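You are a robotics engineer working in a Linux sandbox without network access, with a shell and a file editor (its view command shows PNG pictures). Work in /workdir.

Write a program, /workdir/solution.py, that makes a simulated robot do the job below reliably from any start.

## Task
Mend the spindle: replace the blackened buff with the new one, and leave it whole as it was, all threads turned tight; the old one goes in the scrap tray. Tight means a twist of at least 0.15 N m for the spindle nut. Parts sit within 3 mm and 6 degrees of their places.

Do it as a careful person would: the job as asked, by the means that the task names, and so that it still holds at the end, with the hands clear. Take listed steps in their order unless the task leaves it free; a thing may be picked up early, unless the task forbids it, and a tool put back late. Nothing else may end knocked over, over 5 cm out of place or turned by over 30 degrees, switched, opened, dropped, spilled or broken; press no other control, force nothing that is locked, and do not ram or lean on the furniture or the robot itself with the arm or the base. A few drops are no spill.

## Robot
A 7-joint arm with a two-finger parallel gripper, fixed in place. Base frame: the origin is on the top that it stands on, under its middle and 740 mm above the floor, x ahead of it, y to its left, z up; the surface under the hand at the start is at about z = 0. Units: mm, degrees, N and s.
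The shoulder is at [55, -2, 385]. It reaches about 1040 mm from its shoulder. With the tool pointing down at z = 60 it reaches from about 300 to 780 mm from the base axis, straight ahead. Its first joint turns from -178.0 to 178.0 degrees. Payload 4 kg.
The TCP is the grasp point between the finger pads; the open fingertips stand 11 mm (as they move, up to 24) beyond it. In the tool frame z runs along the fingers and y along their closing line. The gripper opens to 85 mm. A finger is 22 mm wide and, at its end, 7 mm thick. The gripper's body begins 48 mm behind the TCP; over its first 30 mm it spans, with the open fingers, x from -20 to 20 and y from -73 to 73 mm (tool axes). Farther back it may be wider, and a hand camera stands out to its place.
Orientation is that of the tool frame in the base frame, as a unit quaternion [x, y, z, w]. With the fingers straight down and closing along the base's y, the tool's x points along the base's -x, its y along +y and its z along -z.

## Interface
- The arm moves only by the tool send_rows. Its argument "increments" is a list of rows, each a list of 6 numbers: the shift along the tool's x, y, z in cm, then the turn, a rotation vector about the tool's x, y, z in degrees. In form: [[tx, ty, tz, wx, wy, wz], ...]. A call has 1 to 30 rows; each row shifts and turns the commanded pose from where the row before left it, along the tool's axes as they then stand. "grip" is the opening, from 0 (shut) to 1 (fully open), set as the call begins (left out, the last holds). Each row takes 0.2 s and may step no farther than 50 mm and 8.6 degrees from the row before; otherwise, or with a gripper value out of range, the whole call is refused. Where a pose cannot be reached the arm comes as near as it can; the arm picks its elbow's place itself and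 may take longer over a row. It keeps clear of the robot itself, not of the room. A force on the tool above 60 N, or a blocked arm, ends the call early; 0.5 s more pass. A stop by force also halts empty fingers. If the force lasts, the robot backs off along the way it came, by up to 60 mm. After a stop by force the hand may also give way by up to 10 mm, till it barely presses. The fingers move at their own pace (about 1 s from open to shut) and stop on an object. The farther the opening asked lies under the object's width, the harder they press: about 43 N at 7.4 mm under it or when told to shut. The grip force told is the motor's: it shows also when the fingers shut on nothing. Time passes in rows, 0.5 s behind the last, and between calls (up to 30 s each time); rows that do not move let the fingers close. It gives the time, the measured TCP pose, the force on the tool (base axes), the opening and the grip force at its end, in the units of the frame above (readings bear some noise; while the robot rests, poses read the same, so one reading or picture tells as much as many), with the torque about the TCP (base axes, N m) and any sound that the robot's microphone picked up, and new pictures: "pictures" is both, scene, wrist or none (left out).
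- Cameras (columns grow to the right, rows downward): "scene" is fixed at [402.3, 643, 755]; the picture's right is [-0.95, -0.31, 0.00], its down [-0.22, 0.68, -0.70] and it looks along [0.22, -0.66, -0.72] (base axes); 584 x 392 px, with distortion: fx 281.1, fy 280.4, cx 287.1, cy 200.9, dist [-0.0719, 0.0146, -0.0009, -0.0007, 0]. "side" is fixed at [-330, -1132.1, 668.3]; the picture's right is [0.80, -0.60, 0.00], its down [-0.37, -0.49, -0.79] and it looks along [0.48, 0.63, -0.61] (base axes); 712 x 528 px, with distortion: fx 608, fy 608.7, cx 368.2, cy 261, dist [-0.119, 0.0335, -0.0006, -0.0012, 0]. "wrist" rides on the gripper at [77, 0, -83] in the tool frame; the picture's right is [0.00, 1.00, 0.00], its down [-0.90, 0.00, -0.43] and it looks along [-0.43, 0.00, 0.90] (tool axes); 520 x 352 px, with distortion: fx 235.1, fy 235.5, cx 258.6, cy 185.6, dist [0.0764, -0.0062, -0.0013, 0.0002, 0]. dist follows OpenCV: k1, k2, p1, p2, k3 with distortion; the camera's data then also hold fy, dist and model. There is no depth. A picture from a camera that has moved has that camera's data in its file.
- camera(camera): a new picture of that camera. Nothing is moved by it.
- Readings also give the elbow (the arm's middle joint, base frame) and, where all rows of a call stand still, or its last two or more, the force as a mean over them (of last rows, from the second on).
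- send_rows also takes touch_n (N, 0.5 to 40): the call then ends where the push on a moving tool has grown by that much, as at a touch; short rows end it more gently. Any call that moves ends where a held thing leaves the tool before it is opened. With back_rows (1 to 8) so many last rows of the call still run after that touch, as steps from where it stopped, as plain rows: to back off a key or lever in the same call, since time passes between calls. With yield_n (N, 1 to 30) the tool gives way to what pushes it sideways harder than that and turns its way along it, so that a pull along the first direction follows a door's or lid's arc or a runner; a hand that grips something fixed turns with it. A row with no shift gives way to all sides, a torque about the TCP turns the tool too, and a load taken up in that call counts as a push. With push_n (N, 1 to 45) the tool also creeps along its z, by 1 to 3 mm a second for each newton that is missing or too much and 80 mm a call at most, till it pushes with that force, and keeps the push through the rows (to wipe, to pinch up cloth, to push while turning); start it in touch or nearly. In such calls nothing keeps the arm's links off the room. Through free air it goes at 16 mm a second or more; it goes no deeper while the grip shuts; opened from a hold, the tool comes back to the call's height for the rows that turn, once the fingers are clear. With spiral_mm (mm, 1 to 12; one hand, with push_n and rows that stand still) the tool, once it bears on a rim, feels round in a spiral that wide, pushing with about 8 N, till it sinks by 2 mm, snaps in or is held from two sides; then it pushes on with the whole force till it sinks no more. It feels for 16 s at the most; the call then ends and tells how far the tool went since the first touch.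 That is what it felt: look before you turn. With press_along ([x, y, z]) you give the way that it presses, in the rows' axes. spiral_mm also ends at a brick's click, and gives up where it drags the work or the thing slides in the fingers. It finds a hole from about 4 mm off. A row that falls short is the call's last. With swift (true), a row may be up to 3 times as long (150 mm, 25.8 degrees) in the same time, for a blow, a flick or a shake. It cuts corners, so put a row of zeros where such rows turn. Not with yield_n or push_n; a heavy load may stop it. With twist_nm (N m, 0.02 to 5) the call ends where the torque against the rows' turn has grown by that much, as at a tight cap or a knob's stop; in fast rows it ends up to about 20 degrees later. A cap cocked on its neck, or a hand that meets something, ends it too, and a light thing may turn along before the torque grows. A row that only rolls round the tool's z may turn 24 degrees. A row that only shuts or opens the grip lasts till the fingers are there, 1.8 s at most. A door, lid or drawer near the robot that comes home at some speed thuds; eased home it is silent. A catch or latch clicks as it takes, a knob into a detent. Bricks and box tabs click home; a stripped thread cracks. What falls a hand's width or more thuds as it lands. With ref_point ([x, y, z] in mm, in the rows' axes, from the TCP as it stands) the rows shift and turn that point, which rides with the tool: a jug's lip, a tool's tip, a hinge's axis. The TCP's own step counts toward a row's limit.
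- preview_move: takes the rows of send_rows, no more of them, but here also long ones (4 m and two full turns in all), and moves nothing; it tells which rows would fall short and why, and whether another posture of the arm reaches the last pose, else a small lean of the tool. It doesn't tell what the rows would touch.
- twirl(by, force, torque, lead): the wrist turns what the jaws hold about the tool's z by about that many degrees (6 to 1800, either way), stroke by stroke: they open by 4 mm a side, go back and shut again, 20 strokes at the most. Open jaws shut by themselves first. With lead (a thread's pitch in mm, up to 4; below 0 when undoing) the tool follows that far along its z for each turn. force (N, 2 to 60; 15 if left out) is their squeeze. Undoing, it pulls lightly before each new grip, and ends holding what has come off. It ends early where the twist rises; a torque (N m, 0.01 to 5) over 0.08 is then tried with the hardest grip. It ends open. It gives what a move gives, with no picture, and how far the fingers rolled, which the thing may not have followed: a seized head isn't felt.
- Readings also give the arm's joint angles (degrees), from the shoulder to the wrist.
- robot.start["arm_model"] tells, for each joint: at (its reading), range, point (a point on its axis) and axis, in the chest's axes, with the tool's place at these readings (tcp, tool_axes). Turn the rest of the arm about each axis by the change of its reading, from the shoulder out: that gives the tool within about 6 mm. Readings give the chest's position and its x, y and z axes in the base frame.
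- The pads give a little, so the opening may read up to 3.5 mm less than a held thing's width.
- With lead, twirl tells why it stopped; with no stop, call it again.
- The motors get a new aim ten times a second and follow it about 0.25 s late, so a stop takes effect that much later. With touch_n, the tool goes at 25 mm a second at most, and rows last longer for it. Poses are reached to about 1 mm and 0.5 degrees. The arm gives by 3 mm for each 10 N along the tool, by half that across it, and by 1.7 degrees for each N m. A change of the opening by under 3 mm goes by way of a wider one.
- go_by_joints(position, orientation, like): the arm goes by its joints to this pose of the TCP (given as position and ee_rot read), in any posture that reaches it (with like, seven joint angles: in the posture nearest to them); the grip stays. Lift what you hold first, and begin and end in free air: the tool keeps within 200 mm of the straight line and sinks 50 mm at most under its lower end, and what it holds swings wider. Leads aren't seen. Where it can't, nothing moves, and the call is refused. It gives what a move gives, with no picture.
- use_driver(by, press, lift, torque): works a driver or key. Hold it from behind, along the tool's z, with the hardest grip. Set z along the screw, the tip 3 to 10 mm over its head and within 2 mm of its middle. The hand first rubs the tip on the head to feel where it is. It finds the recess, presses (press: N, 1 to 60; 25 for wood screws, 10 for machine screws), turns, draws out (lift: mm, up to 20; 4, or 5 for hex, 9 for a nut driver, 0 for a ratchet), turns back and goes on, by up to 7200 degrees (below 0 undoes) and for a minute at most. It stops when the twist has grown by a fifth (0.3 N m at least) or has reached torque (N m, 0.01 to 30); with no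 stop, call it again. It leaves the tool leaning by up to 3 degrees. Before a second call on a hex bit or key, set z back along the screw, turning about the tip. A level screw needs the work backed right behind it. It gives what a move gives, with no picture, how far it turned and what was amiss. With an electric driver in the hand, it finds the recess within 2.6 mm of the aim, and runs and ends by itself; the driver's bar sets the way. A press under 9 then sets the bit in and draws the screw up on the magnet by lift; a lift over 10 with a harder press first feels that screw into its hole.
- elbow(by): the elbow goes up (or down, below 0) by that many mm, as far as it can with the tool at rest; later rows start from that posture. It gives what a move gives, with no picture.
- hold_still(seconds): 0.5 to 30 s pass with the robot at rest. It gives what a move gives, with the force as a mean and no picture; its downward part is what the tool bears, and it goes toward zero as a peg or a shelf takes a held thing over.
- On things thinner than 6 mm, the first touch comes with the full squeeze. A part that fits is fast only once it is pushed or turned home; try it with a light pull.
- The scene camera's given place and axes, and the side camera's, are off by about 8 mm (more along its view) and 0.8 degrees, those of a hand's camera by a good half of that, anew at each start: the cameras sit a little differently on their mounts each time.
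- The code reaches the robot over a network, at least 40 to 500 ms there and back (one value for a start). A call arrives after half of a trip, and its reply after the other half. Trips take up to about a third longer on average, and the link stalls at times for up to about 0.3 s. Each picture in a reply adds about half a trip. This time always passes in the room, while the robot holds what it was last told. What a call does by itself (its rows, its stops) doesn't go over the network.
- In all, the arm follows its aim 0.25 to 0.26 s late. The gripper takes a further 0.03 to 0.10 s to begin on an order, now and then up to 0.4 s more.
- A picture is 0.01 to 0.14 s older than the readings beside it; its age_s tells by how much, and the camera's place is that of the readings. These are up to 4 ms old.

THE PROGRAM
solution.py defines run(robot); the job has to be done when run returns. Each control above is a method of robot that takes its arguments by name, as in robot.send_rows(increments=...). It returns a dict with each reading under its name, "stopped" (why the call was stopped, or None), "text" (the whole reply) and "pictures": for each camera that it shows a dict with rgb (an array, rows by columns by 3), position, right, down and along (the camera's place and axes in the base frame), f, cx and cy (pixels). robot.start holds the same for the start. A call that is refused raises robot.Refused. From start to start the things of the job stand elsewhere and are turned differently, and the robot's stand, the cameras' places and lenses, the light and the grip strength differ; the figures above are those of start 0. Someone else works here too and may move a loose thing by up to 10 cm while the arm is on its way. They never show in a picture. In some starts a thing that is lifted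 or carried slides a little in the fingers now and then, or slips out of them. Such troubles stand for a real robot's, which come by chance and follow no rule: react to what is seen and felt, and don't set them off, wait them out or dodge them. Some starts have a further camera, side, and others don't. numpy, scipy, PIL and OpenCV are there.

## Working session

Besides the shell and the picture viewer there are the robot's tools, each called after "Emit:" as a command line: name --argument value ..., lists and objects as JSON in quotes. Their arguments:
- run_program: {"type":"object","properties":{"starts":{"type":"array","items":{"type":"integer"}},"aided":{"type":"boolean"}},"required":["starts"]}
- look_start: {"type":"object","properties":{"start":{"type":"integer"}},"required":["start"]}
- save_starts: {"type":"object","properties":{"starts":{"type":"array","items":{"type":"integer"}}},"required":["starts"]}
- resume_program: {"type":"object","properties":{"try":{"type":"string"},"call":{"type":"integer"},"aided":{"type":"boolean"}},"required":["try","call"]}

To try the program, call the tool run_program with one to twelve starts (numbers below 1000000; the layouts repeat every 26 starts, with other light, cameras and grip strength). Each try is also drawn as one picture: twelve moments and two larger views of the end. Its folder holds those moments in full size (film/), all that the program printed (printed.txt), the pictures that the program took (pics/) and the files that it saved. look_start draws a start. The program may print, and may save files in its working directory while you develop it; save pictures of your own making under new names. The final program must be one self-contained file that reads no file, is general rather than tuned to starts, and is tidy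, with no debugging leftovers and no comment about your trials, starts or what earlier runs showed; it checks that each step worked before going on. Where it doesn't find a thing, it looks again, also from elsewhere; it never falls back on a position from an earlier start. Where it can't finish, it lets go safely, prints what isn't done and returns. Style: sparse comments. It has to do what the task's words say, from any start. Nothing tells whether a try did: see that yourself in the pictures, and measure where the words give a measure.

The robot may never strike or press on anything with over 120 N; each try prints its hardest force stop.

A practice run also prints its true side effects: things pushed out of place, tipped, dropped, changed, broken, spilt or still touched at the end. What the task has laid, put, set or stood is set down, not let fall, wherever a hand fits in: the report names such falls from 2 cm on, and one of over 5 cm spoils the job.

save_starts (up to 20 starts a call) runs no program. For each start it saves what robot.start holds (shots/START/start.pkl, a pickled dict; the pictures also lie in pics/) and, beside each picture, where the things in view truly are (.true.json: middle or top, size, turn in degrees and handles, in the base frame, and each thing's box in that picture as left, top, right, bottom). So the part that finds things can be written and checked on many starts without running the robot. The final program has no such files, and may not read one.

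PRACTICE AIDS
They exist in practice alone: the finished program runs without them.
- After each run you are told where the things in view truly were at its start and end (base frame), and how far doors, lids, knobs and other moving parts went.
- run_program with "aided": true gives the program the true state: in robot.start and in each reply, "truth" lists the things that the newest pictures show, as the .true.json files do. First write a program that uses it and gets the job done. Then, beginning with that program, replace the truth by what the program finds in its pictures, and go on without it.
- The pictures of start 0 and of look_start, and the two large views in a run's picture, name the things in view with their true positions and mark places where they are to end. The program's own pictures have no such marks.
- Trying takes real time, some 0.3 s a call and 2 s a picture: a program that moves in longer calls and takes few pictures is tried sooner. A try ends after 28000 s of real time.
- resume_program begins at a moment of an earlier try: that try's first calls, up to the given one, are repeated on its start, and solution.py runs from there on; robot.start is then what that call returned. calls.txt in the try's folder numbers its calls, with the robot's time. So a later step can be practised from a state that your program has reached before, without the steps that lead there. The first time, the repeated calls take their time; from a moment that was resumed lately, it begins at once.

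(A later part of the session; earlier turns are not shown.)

View /workdir/runs/036_start2001/film.png

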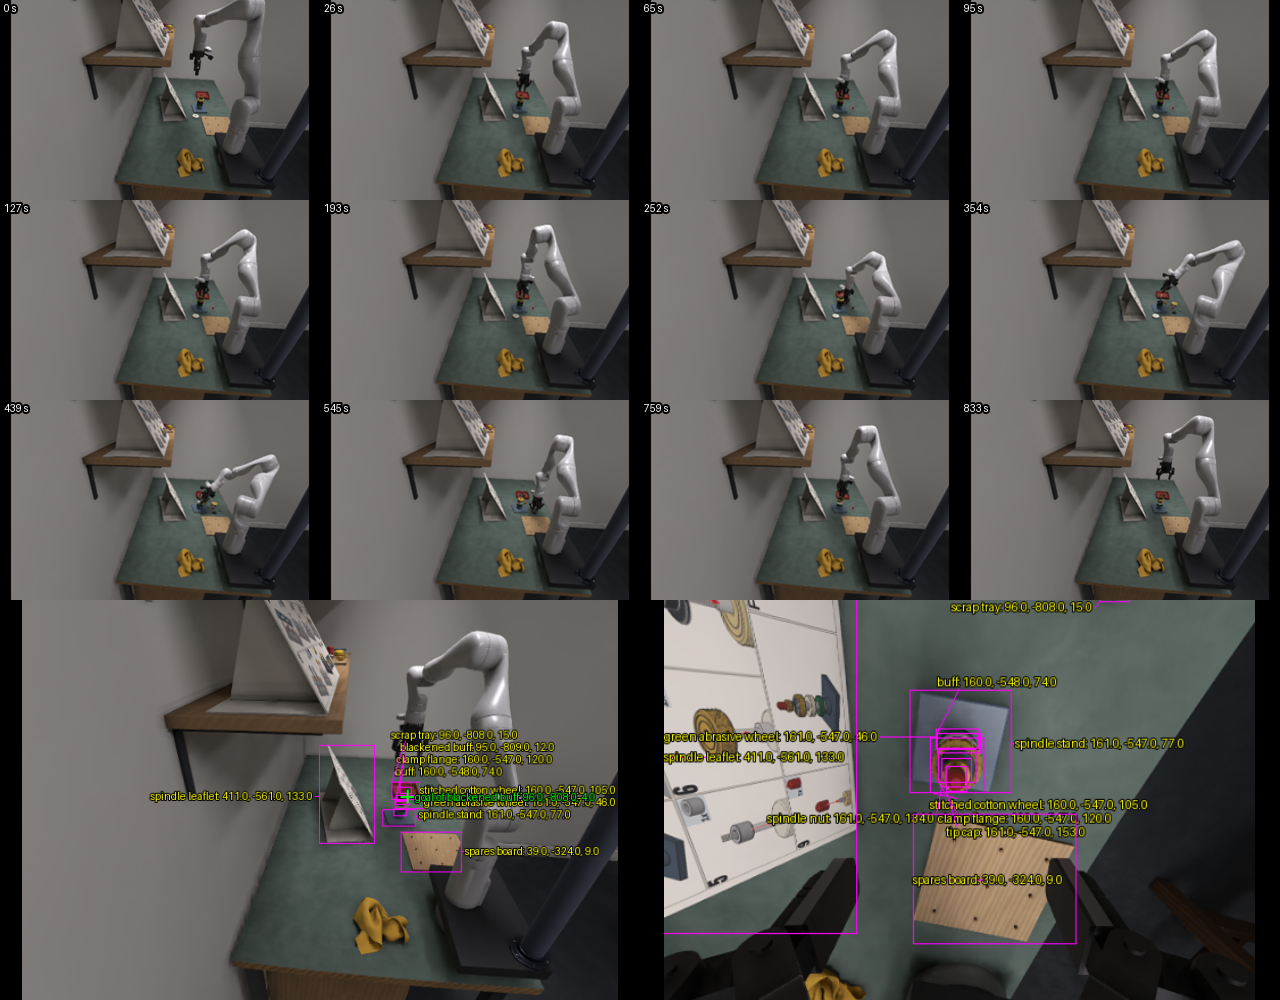

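Emit:
run_program --starts '[1018,2012,2013,2014,2015,2016,2017,2018,2019,2020,2021,2022]'

```text
start 1018: the program ran to its end; ended at 766 s after 306 calls; force stops 0; side effects: none; picture: runs/037_start1018/film.png
truly, at the start (base frame, mm): spindle stand middle [105.0, -666.0, 77.0], turned -88.0 degrees; green abrasive wheel middle [105.0, -666.0, 46.0], turned -88.0 degrees; buff middle [214.0, -423.0, 8.0], turned 91.0 degrees; stitched cotton wheel middle [105.0, -666.0, 105.0], turned -88.0 degrees; clamp flange middle [105.0, -666.0, 120.0], turned -88.0 degrees; spindle nut middle [105.0, -666.0, 134.0], turned -88.0 degrees; tip cap middle [105.0, -666.0, 153.0], turned -88.0 degrees; blackened buff middle [105.0, -666.0, 74.0], turned -88.0 degrees; worn tray top [93.0, -830.0, 4.0], turned -94.0 degrees; spindle leaflet middle [391.0, -586.0, 133.0], turned -92.0 degrees; spares board middle [41.0, -335.0, 9.0], turned -87.0 degrees; polishing cloth middle [286.0, -4.0, 17.0], its own corners [[221.0, 56.0, 12.0], [199.0, -17.0, 10.0], [349.0, -23.0, 1.0], [337.0, 93.0, 1.0]], 25% lying open
truly, at the end (base frame, mm): spindle stand middle [105.0, -666.0, 77.0], turned -88.0 degrees; green abrasive wheel middle [105.0, -666.0, 46.0], turned -88.0 degrees; buff middle [105.0, -665.0, 74.0], turned 73.0 degrees; stitched cotton wheel middle [105.0, -665.0, 105.0], turned -88.0 degrees; clamp flange middle [105.0, -665.0, 120.0], turned -102.0 degrees; spindle nut middle [105.0, -666.0, 134.0], turned 40.0 degrees; tip cap middle [105.0, -666.0, 153.0], turned -84.0 degrees; blackened buff middle [94.0, -830.0, 12.0], turned -131.0 degrees; worn tray top [93.0, -830.0, 4.0], turned -94.0 degrees; scrap tray middle [93.0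, -830.0, 15.0], turned -94.0 degrees; spindle leaflet middle [391.0, -586.0, 133.0], turned -92.0 degrees; spares board middle [41.0, -335.0, 9.0], turned -87.0 degrees
The spindle is mended, its nut tight at 0.30 N m; the old buff is in the scrap tray.

start 2012: the program ran to its end; ended at 744 s after 323 calls; force stops 0; side effects: none; picture: runs/037_start2012/film.png
truly, at the start (base frame, mm): spindle stand middle [390.0, 531.0, 77.0], turned 59.0 degrees; green abrasive wheel middle [390.0, 531.0, 46.0], turned 59.0 degrees; buff middle [307.0, 327.0, 17.0], turned -173.0 degrees; stitched cotton wheel middle [390.0, 531.0, 105.0], turned 59.0 degrees; clamp flange middle [390.0, 531.0, 120.0], turned 59.0 degrees; spindle nut middle [390.0, 531.0, 134.0], turned 59.0 degrees; tip cap middle [390.0, 531.0, 153.0], turned 59.0 degrees; blackened buff middle [390.0, 531.0, 74.0], turned 59.0 degrees; worn tray top [545.0, 656.0, 4.0], turned 20.0 degrees; spares board middle [224.0, 259.0, 9.0], turned 56.0 degrees
truly, at the end (base frame, mm): spindle stand middle [391.0, 531.0, 77.0], turned 59.0 degrees; green abrasive wheel middle [391.0, 531.0, 46.0], turned 59.0 degrees; buff middle [391.0, 531.0, 74.0], turned -106.0 degrees; stitched cotton wheel middle [391.0, 531.0, 105.0], turned 57.0 degrees; clamp flange middle [390.0, 531.0, 120.0], turned 65.0 degrees; spindle nut middle [391.0, 531.0, 134.0], turned 149.0 degrees; tip cap middle [391.0, 531.0, 153.0], turned 53.0 degrees; blackened buff middle [546.0, 659.0, 12.0], turned 15.0 degrees; worn tray top [545.0, 656.0, 4.0], turned 20.0 degrees; spindle leaflet middle [182.0, 676.0, 133.0], turned 43.0 degrees; scrap tray middle [545.0, 656.0, 15.0], turned 20.0 degrees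; spares board middle [224.0, 259.0, 9.0], turned 56.0 degrees
The spindle is mended, its nut tight at 0.35 N m; the old buff is in the scrap tray.

start 2013: the program ran to its end; ended at 814 s after 313 calls; force stops 0; side effects: none; picture: runs/037_start2013/film.png
truly, at the start (base frame, mm): spindle stand middle [55.0, -597.0, 77.0], turned -63.0 degrees; green abrasive wheel middle [55.0, -597.0, 46.0], turned -63.0 degrees; buff middle [207.0, -311.0, 13.0], turned -23.0 degrees; stitched cotton wheel middle [55.0, -597.0, 105.0], turned -63.0 degrees; clamp flange middle [55.0, -597.0, 120.0], turned -63.0 degrees; spindle nut middle [55.0, -597.0, 134.0], turned -63.0 degrees; tip cap middle [55.0, -597.0, 153.0], turned -63.0 degrees; blackened buff middle [55.0, -597.0, 74.0], turned -63.0 degrees; worn tray top [19.0, -775.0, 4.0], turned -98.0 degrees; spares board middle [81.0, -257.0, 9.0], turned -98.0 degrees; spindle leaflet middle [420.0, -566.0, 133.0], turned -104.0 degrees; scrap tray middle [19.0, -775.0, 15.0], turned -98.0 degrees
truly, at the end (base frame, mm): spindle stand middle [55.0, -597.0, 77.0], turned -63.0 degrees; green abrasive wheel middle [55.0, -597.0, 46.0], turned -63.0 degrees; buff middle [55.0, -597.0, 74.0], turned 9.0 degrees; stitched cotton wheel middle [56.0, -597.0, 105.0], turned -55.0 degrees; clamp flange middle [56.0, -597.0, 120.0], turned -66.0 degrees; spindle nut middle [55.0, -597.0, 134.0], turned 73.0 degrees; tip cap middle [55.0, -597.0, 153.0], turned -87.0 degrees; blackened buff middle [20.0, -775.0, 12.0], turned -107.0 degrees; worn tray top [19.0, -775.0, 4.0], turned -98.0 degrees; scrap tray middle [19.0, -775.0, 15.0], turned -98.0 degrees; spindle leaflet middle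 [420.0, -566.0, 133.0], turned -104.0 degrees
The spindle is mended, its nut tight at 0.29 N m; the old buff is in the scrap tray.

start 2014: the program ran to its end; ended at 719 s after 308 calls; force stops 0; side effects: none; picture: runs/037_start2014/film.png
truly, at the start (base frame, mm): spindle stand middle [21.0, -544.0, 77.0], turned -143.0 degrees; green abrasive wheel middle [21.0, -544.0, 46.0], turned -143.0 degrees; buff middle [184.0, -465.0, 8.0], turned 165.0 degrees; stitched cotton wheel middle [21.0, -544.0, 105.0], turned -143.0 degrees; clamp flange middle [21.0, -544.0, 120.0], turned -143.0 degrees; spindle nut middle [21.0, -544.0, 134.0], turned -143.0 degrees; tip cap middle [21.0, -544.0, 153.0], turned -143.0 degrees; blackened buff middle [21.0, -544.0, 74.0], turned -143.0 degrees; worn tray top [79.0, -792.0, 4.0], turned -88.0 degrees; spindle leaflet middle [391.0, -514.0, 133.0], turned -102.0 degrees; spares board middle [112.0, -280.0, 9.0], turned -94.0 degrees
truly, at the end (base frame, mm): spindle stand middle [21.0, -544.0, 77.0], turned -143.0 degrees; green abrasive wheel middle [21.0, -545.0, 46.0], turned -143.0 degrees; buff middle [21.0, -545.0, 74.0], turned 156.0 degrees; stitched cotton wheel middle [21.0, -544.0, 105.0], turned -141.0 degrees; clamp flange middle [21.0, -544.0, 120.0], turned -143.0 degrees; spindle nut middle [21.0, -544.0, 134.0], turned 1.0 degrees; tip cap middle [21.0, -544.0, 153.0], turned -141.0 degrees; blackened buff middle [78.0, -791.0, 12.0], turned -171.0 degrees; worn tray top [79.0, -792.0, 4.0], turned -88.0 degrees; scrap tray middle [79.0, -792.0, 15.0], turned -88.0 degrees; spares board middle [112.0, -280.0, 9.0], turned -94.0 degrees; spindle leaflet middle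 [391.0, -514.0, 133.0], turned -102.0 degrees
The spindle is mended, its nut tight at 0.29 N m; the old buff is in the scrap tray.

start 2015: the program ran to its end; ended at 814 s after 313 calls; force stops 0; side effects: none; picture: runs/037_start2015/film.png
truly, at the start (base frame, mm): spindle stand middle [-2.0, -508.0, 77.0], turned -117.0 degrees; green abrasive wheel middle [-2.0, -508.0, 46.0], turned -117.0 degrees; buff middle [77.0, -277.0, 17.0], turned -59.0 degrees; stitched cotton wheel middle [-2.0, -508.0, 105.0], turned -117.0 degrees; clamp flange middle [-2.0, -508.0, 120.0], turned -117.0 degrees; spindle nut middle [-2.0, -508.0, 134.0], turned -117.0 degrees; tip cap middle [-2.0, -508.0, 153.0], turned -117.0 degrees; blackened buff middle [-2.0, -508.0, 74.0], turned -117.0 degrees; worn tray top [74.0, -749.0, 4.0], turned -124.0 degrees; spindle leaflet middle [343.0, -500.0, 133.0], turned -93.0 degrees; spares board middle [37.0, -259.0, 9.0], turned -94.0 degrees
truly, at the end (base frame, mm): spindle stand middle [-2.0, -508.0, 77.0], turned -117.0 degrees; green abrasive wheel middle [-2.0, -508.0, 46.0], turned -117.0 degrees; buff middle [-2.0, -508.0, 74.0], turned -76.0 degrees; stitched cotton wheel middle [-2.0, -507.0, 105.0], turned -118.0 degrees; clamp flange middle [-1.0, -507.0, 120.0], turned -116.0 degrees; spindle nut middle [-2.0, -508.0, 134.0], turned 12.0 degrees; tip cap middle [-2.0, -508.0, 153.0], turned -117.0 degrees; blackened buff middle [76.0, -752.0, 12.0], turned -150.0 degrees; worn tray top [74.0, -749.0, 4.0], turned -124.0 degrees; spares board middle [37.0, -259.0, 9.0], turned -94.0 degrees; scrap tray middle [74.0, -749.0, 15.0], turned -124.0 degrees; spindle leaflet middle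 [343.0, -500.0, 133.0], turned -93.0 degrees
The spindle is mended, its nut tight at 0.29 N m; the old buff is in the scrap tray.

start 2016: the program ran to its end; ended at 697 s after 302 calls; force stops 0; side effects: none; picture: runs/037_start2016/film.png
truly, at the start (base frame, mm): spindle stand middle [2.0, -660.0, 77.0], turned -83.0 degrees; green abrasive wheel middle [2.0, -660.0, 46.0], turned -83.0 degrees; buff middle [85.0, -538.0, 8.0], turned 70.0 degrees; stitched cotton wheel middle [2.0, -660.0, 105.0], turned -83.0 degrees; clamp flange middle [2.0, -660.0, 120.0], turned -83.0 degrees; spindle nut middle [2.0, -660.0, 134.0], turned -83.0 degrees; tip cap middle [2.0, -660.0, 153.0], turned -83.0 degrees; blackened buff middle [2.0, -660.0, 74.0], turned -83.0 degrees; worn tray top [80.0, -831.0, 4.0], turned -115.0 degrees; spares board middle [20.0, -333.0, 9.0], turned -87.0 degrees
truly, at the end (base frame, mm): spindle stand middle [2.0, -660.0, 77.0], turned -83.0 degrees; green abrasive wheel middle [2.0, -660.0, 46.0], turned -83.0 degrees; buff middle [3.0, -660.0, 74.0], turned 61.0 degrees; stitched cotton wheel middle [3.0, -659.0, 105.0], turned -92.0 degrees; clamp flange middle [3.0, -659.0, 120.0], turned -73.0 degrees; spindle nut middle [2.0, -660.0, 134.0], turned 60.0 degrees; tip cap middle [2.0, -660.0, 153.0], turned -83.0 degrees; blackened buff middle [82.0, -830.0, 12.0], turned -117.0 degrees; worn tray top [80.0, -831.0, 4.0], turned -115.0 degrees; scrap tray middle [80.0, -831.0, 15.0], turned -115.0 degrees; spindle leaflet middle [300.0, -492.0, 133.0], turned -77.0 degrees; spares board middle [20.0, -333.0, 9.0], turned -87.0 degrees
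The spindle is mended, its nut tight at 0.44 N m; the old buff is in the scrap tray.

start 2017: the program ran to its end; ended at 834 s after 306 calls; force stops 0; side effects: none; picture: runs/037_start2017/film.png
truly, at the start (base frame, mm): spindle stand middle [157.0, -553.0, 77.0], turned -60.0 degrees; green abrasive wheel middle [157.0, -553.0, 46.0], turned -60.0 degrees; buff middle [93.0, -305.0, 17.0], turned -138.0 degrees; stitched cotton wheel middle [157.0, -553.0, 105.0], turned -60.0 degrees; clamp flange middle [157.0, -553.0, 120.0], turned -60.0 degrees; spindle nut middle [157.0, -553.0, 134.0], turned -60.0 degrees; tip cap middle [157.0, -553.0, 153.0], turned -60.0 degrees; blackened buff middle [157.0, -553.0, 74.0], turned -60.0 degrees; worn tray top [-1.0, -780.0, 4.0], turned -120.0 degrees; spindle leaflet middle [404.0, -560.0, 133.0], turned -95.0 degrees
truly, at the end (base frame, mm): spindle stand middle [157.0, -553.0, 77.0], turned -60.0 degrees; green abrasive wheel middle [157.0, -553.0, 46.0], turned -60.0 degrees; buff middle [156.0, -553.0, 74.0], turned -145.0 degrees; stitched cotton wheel middle [156.0, -553.0, 105.0], turned -60.0 degrees; clamp flange middle [157.0, -552.0, 120.0], turned -59.0 degrees; spindle nut middle [157.0, -553.0, 134.0], turned 19.0 degrees; tip cap middle [157.0, -553.0, 153.0], turned -68.0 degrees; blackened buff middle [-1.0, -780.0, 12.0], turned -116.0 degrees; worn tray top [-1.0, -780.0, 4.0], turned -120.0 degrees; spindle leaflet middle [404.0, -560.0, 133.0], turned -95.0 degrees; scrap tray middle [-1.0, -780.0, 15.0], turned -120.0 degrees; spares board middle [69.0, -268.0, 9.0], turned -74.0 degrees
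The spindle is mended, its nut tight at 0.30 N m; the old buff is in the scrap tray.

start 2018: the program ran to its end; ended at 852 s after 338 calls; force stops 0; side effects: none; picture: runs/037_start2018/film.png
truly, at the start (base frame, mm): spindle stand middle [430.0, 466.0, 77.0], turned 34.0 degrees; green abrasive wheel middle [430.0, 466.0, 46.0], turned 34.0 degrees; buff middle [378.0, 337.0, 8.0], turned 83.0 degrees; stitched cotton wheel middle [430.0, 466.0, 105.0], turned 34.0 degrees; clamp flange middle [430.0, 466.0, 120.0], turned 34.0 degrees; spindle nut middle [430.0, 466.0, 134.0], turned 34.0 degrees; tip cap middle [430.0, 466.0, 153.0], turned 34.0 degrees; blackened buff middle [430.0, 466.0, 74.0], turned 34.0 degrees; worn tray top [624.0, 555.0, 4.0], turned 25.0 degrees; spares board middle [198.0, 272.0, 9.0], turned 43.0 degrees; spindle leaflet middle [153.0, 581.0, 133.0], turned 45.0 degrees
truly, at the end (base frame, mm): spindle stand middle [430.0, 466.0, 77.0], turned 34.0 degrees; green abrasive wheel middle [430.0, 466.0, 46.0], turned 34.0 degrees; buff middle [429.0, 466.0, 74.0], turned 59.0 degrees; stitched cotton wheel middle [430.0, 467.0, 105.0], turned 34.0 degrees; clamp flange middle [429.0, 466.0, 120.0], turned 29.0 degrees; spindle nut middle [430.0, 466.0, 134.0], turned 166.0 degrees; tip cap middle [430.0, 466.0, 153.0], turned 36.0 degrees; blackened buff middle [620.0, 555.0, 12.0], turned -12.0 degrees; worn tray top [624.0, 555.0, 4.0], turned 25.0 degrees; spindle leaflet middle [153.0, 581.0, 133.0], turned 45.0 degrees; scrap tray middle [624.0, 555.0, 15.0], turned 25.0 degrees; spares board middle [198.0, 272.0, 9.0], turned 43.0 degrees
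Trying again: the fingers miss the nut.
Trying again: the nut slips out of the fingers.
The spindle is mended, its nut tight at 0.42 N m; the old buff is in the scrap tray.

start 2019: the program ran to its end; ended at 833 s after 311 calls; force stops 0; side effects: none; picture: runs/037_start2019/film.png
truly, at the start (base frame, mm): spindle stand middle [-13.0, -628.0, 77.0], turned -82.0 degrees; green abrasive wheel middle [-13.0, -628.0, 46.0], turned -82.0 degrees; buff middle [-21.0, -497.0, 8.0], turned -10.0 degrees; stitched cotton wheel middle [-13.0, -628.0, 105.0], turned -82.0 degrees; clamp flange middle [-13.0, -628.0, 120.0], turned -82.0 degrees; spindle nut middle [-13.0, -628.0, 134.0], turned -82.0 degrees; tip cap middle [-13.0, -628.0, 153.0], turned -82.0 degrees; blackened buff middle [-13.0, -628.0, 74.0], turned -82.0 degrees; worn tray top [52.0, -824.0, 4.0], turned -79.0 degrees; spares board middle [30.0, -319.0, 9.0], turned -107.0 degrees
truly, at the end (base frame, mm): spindle stand middle [-13.0, -628.0, 77.0], turned -82.0 degrees; green abrasive wheel middle [-13.0, -628.0, 46.0], turned -82.0 degrees; buff middle [-14.0, -628.0, 74.0], turned -15.0 degrees; stitched cotton wheel middle [-13.0, -627.0, 105.0], turned -84.0 degrees; clamp flange middle [-14.0, -627.0, 120.0], turned -76.0 degrees; spindle nut middle [-13.0, -628.0, 134.0], turned 30.0 degrees; tip cap middle [-13.0, -628.0, 153.0], turned -84.0 degrees; blackened buff middle [53.0, -825.0, 12.0], turned -116.0 degrees; worn tray top [52.0, -824.0, 4.0], turned -79.0 degrees; scrap tray middle [52.0, -824.0, 15.0], turned -79.0 degrees; spindle leaflet middle [295.0, -579.0, 133.0], turned -90.0 degrees; spares board middle [30.0, -319.0, 9.0], turned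 -107.0 degrees
The spindle is mended, its nut tight at 0.29 N m; the old buff is in the scrap tray.

start 2020: the program ran to its end; ended at 691 s after 296 calls; force stops 0; side effects: none; picture: runs/037_start2020/film.png
truly, at the start (base frame, mm): spindle stand middle [390.0, 499.0, 77.0], turned 46.0 degrees; green abrasive wheel middle [390.0, 499.0, 46.0], turned 46.0 degrees; buff middle [217.0, 363.0, 17.0], turned -74.0 degrees; stitched cotton wheel middle [390.0, 499.0, 105.0], turned 46.0 degrees; clamp flange middle [390.0, 499.0, 120.0], turned 46.0 degrees; spindle nut middle [390.0, 499.0, 134.0], turned 46.0 degrees; tip cap middle [390.0, 499.0, 153.0], turned 46.0 degrees; blackened buff middle [390.0, 499.0, 74.0], turned 46.0 degrees; worn tray top [541.0, 704.0, 4.0], turned 47.0 degrees; spindle leaflet middle [154.0, 700.0, 133.0], turned 35.0 degrees; spares board middle [203.0, 318.0, 9.0], turned 34.0 degrees
truly, at the end (base frame, mm): spindle stand middle [390.0, 499.0, 77.0], turned 46.0 degrees; green abrasive wheel middle [390.0, 499.0, 46.0], turned 46.0 degrees; buff middle [390.0, 498.0, 74.0], turned -82.0 degrees; stitched cotton wheel middle [389.0, 498.0, 105.0], turned 21.0 degrees; clamp flange middle [390.0, 499.0, 120.0], turned 45.0 degrees; spindle nut middle [390.0, 499.0, 134.0], turned -169.0 degrees; tip cap middle [390.0, 499.0, 153.0], turned 46.0 degrees; blackened buff middle [543.0, 704.0, 12.0], turned 6.0 degrees; worn tray top [541.0, 704.0, 4.0], turned 47.0 degrees; spindle leaflet middle [154.0, 700.0, 133.0], turned 35.0 degrees; scrap tray middle [541.0, 704.0, 15.0], turned 47.0 degrees; spares board middle [203.0, 318.0, 9.0], turned 34.0 degrees
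The spindle is mended, its nut tight at 0.40 N m; the old buff is in the scrap tray.

start 2021: the program ran to its end; ended at 734 s after 320 calls; force stops 0; side effects: none; picture: runs/037_start2021/film.png
truly, at the start (base frame, mm): spindle stand middle [449.0, 461.0, 77.0], turned 89.0 degrees; green abrasive wheel middle [449.0, 461.0, 46.0], turned 89.0 degrees; buff middle [216.0, 365.0, 17.0], turned 57.0 degrees; stitched cotton wheel middle [449.0, 461.0, 105.0], turned 89.0 degrees; clamp flange middle [449.0, 461.0, 120.0], turned 89.0 degrees; spindle nut middle [449.0, 461.0, 134.0], turned 89.0 degrees; tip cap middle [449.0, 461.0, 153.0], turned 89.0 degrees; blackened buff middle [449.0, 461.0, 74.0], turned 89.0 degrees; worn tray top [573.0, 692.0, 4.0], turned 41.0 degrees
truly, at the end (base frame, mm): spindle stand middle [449.0, 461.0, 77.0], turned 89.0 degrees; green abrasive wheel middle [449.0, 461.0, 46.0], turned 89.0 degrees; buff middle [449.0, 461.0, 74.0], turned 43.0 degrees; stitched cotton wheel middle [449.0, 460.0, 105.0], turned 78.0 degrees; clamp flange middle [449.0, 460.0, 120.0], turned 80.0 degrees; spindle nut middle [449.0, 461.0, 134.0], turned -126.0 degrees; tip cap middle [449.0, 461.0, 153.0], turned 90.0 degrees; blackened buff middle [572.0, 689.0, 12.0], turned 45.0 degrees; worn tray top [573.0, 692.0, 4.0], turned 41.0 degrees; scrap tray middle [573.0, 692.0, 15.0], turned 41.0 degrees; spindle leaflet middle [169.0, 671.0, 133.0], turned 39.0 degrees; spares board middle [204.0, 309.0, 9.0], turned 39.0 degrees
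Trying again: the fingers miss the spacer.
The spindle is mended, its nut tight at 0.33 N m; the old buff is in the scrap tray.

start 2022: the program ran to its end; ended at 732 s after 318 calls; force stops 0; side effects: none; picture: runs/037_start2022/film.png
truly, at the start (base frame, mm): spindle stand middle [27.0, -568.0, 77.0], turned -75.0 degrees; green abrasive wheel middle [27.0, -568.0, 46.0], turned -75.0 degrees; buff middle [149.0, -525.0, 8.0], turned -121.0 degrees; stitched cotton wheel middle [27.0, -568.0, 105.0], turned -75.0 degrees; clamp flange middle [27.0, -568.0, 120.0], turned -75.0 degrees; spindle nut middle [27.0, -568.0, 134.0], turned -75.0 degrees; tip cap middle [27.0, -568.0, 153.0], turned -75.0 degrees; blackened buff middle [27.0, -568.0, 74.0], turned -75.0 degrees; worn tray top [105.0, -787.0, 4.0], turned -83.0 degrees; spindle leaflet middle [344.0, -468.0, 133.0], turned -82.0 degrees; spares board middle [52.0, -309.0, 9.0], turned -96.0 degrees
truly, at the end (base frame, mm): spindle stand middle [27.0, -567.0, 77.0], turned -75.0 degrees; green abrasive wheel middle [27.0, -568.0, 46.0], turned -75.0 degrees; buff middle [27.0, -567.0, 74.0], turned -115.0 degrees; stitched cotton wheel middle [26.0, -568.0, 105.0], turned -50.0 degrees; clamp flange middle [26.0, -568.0, 120.0], turned -70.0 degrees; spindle nut middle [27.0, -567.0, 134.0], turned 5.0 degrees; tip cap middle [27.0, -567.0, 153.0], turned -76.0 degrees; blackened buff middle [105.0, -786.0, 12.0], turned -111.0 degrees; worn tray top [105.0, -787.0, 4.0], turned -83.0 degrees; scrap tray middle [105.0, -787.0, 15.0], turned -83.0 degrees; spindle leaflet middle [344.0, -468.0, 133.0], turned -82.0 degrees; spares board middle [52.0, -309.0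, 9.0], turned -96.0 degrees
The spindle is mended, its nut tight at 0.30 N m; the old buff is in the scrap tray.
```

```bash
cd /workdir; cmp solution.py runs/037_start2022/solution.py && cmp solution.py runs/036_start2000/solution.py && echo same; P="runs/036_start*/printed.txt runs/037_start*/printed.txt"; echo "mended: $(grep -l 'is mended' $P | wc -l)"; echo "slips:"; grep -h slips $P | sort | uniq -c; echo "misses: $(grep -h 'fingers miss' $P | wc -l)"; grep -ho 'at 0\.[0-9]* N m' $P | sort | sed -n '1p;$p'
```

```text
same
mended: 24
slips:
      1 Trying again: the blackened buff slips out of the fingers.
      3 Trying again: the nut slips out of the fingers.
misses: 8
at 0.29 N m
at 0.44 N m
```

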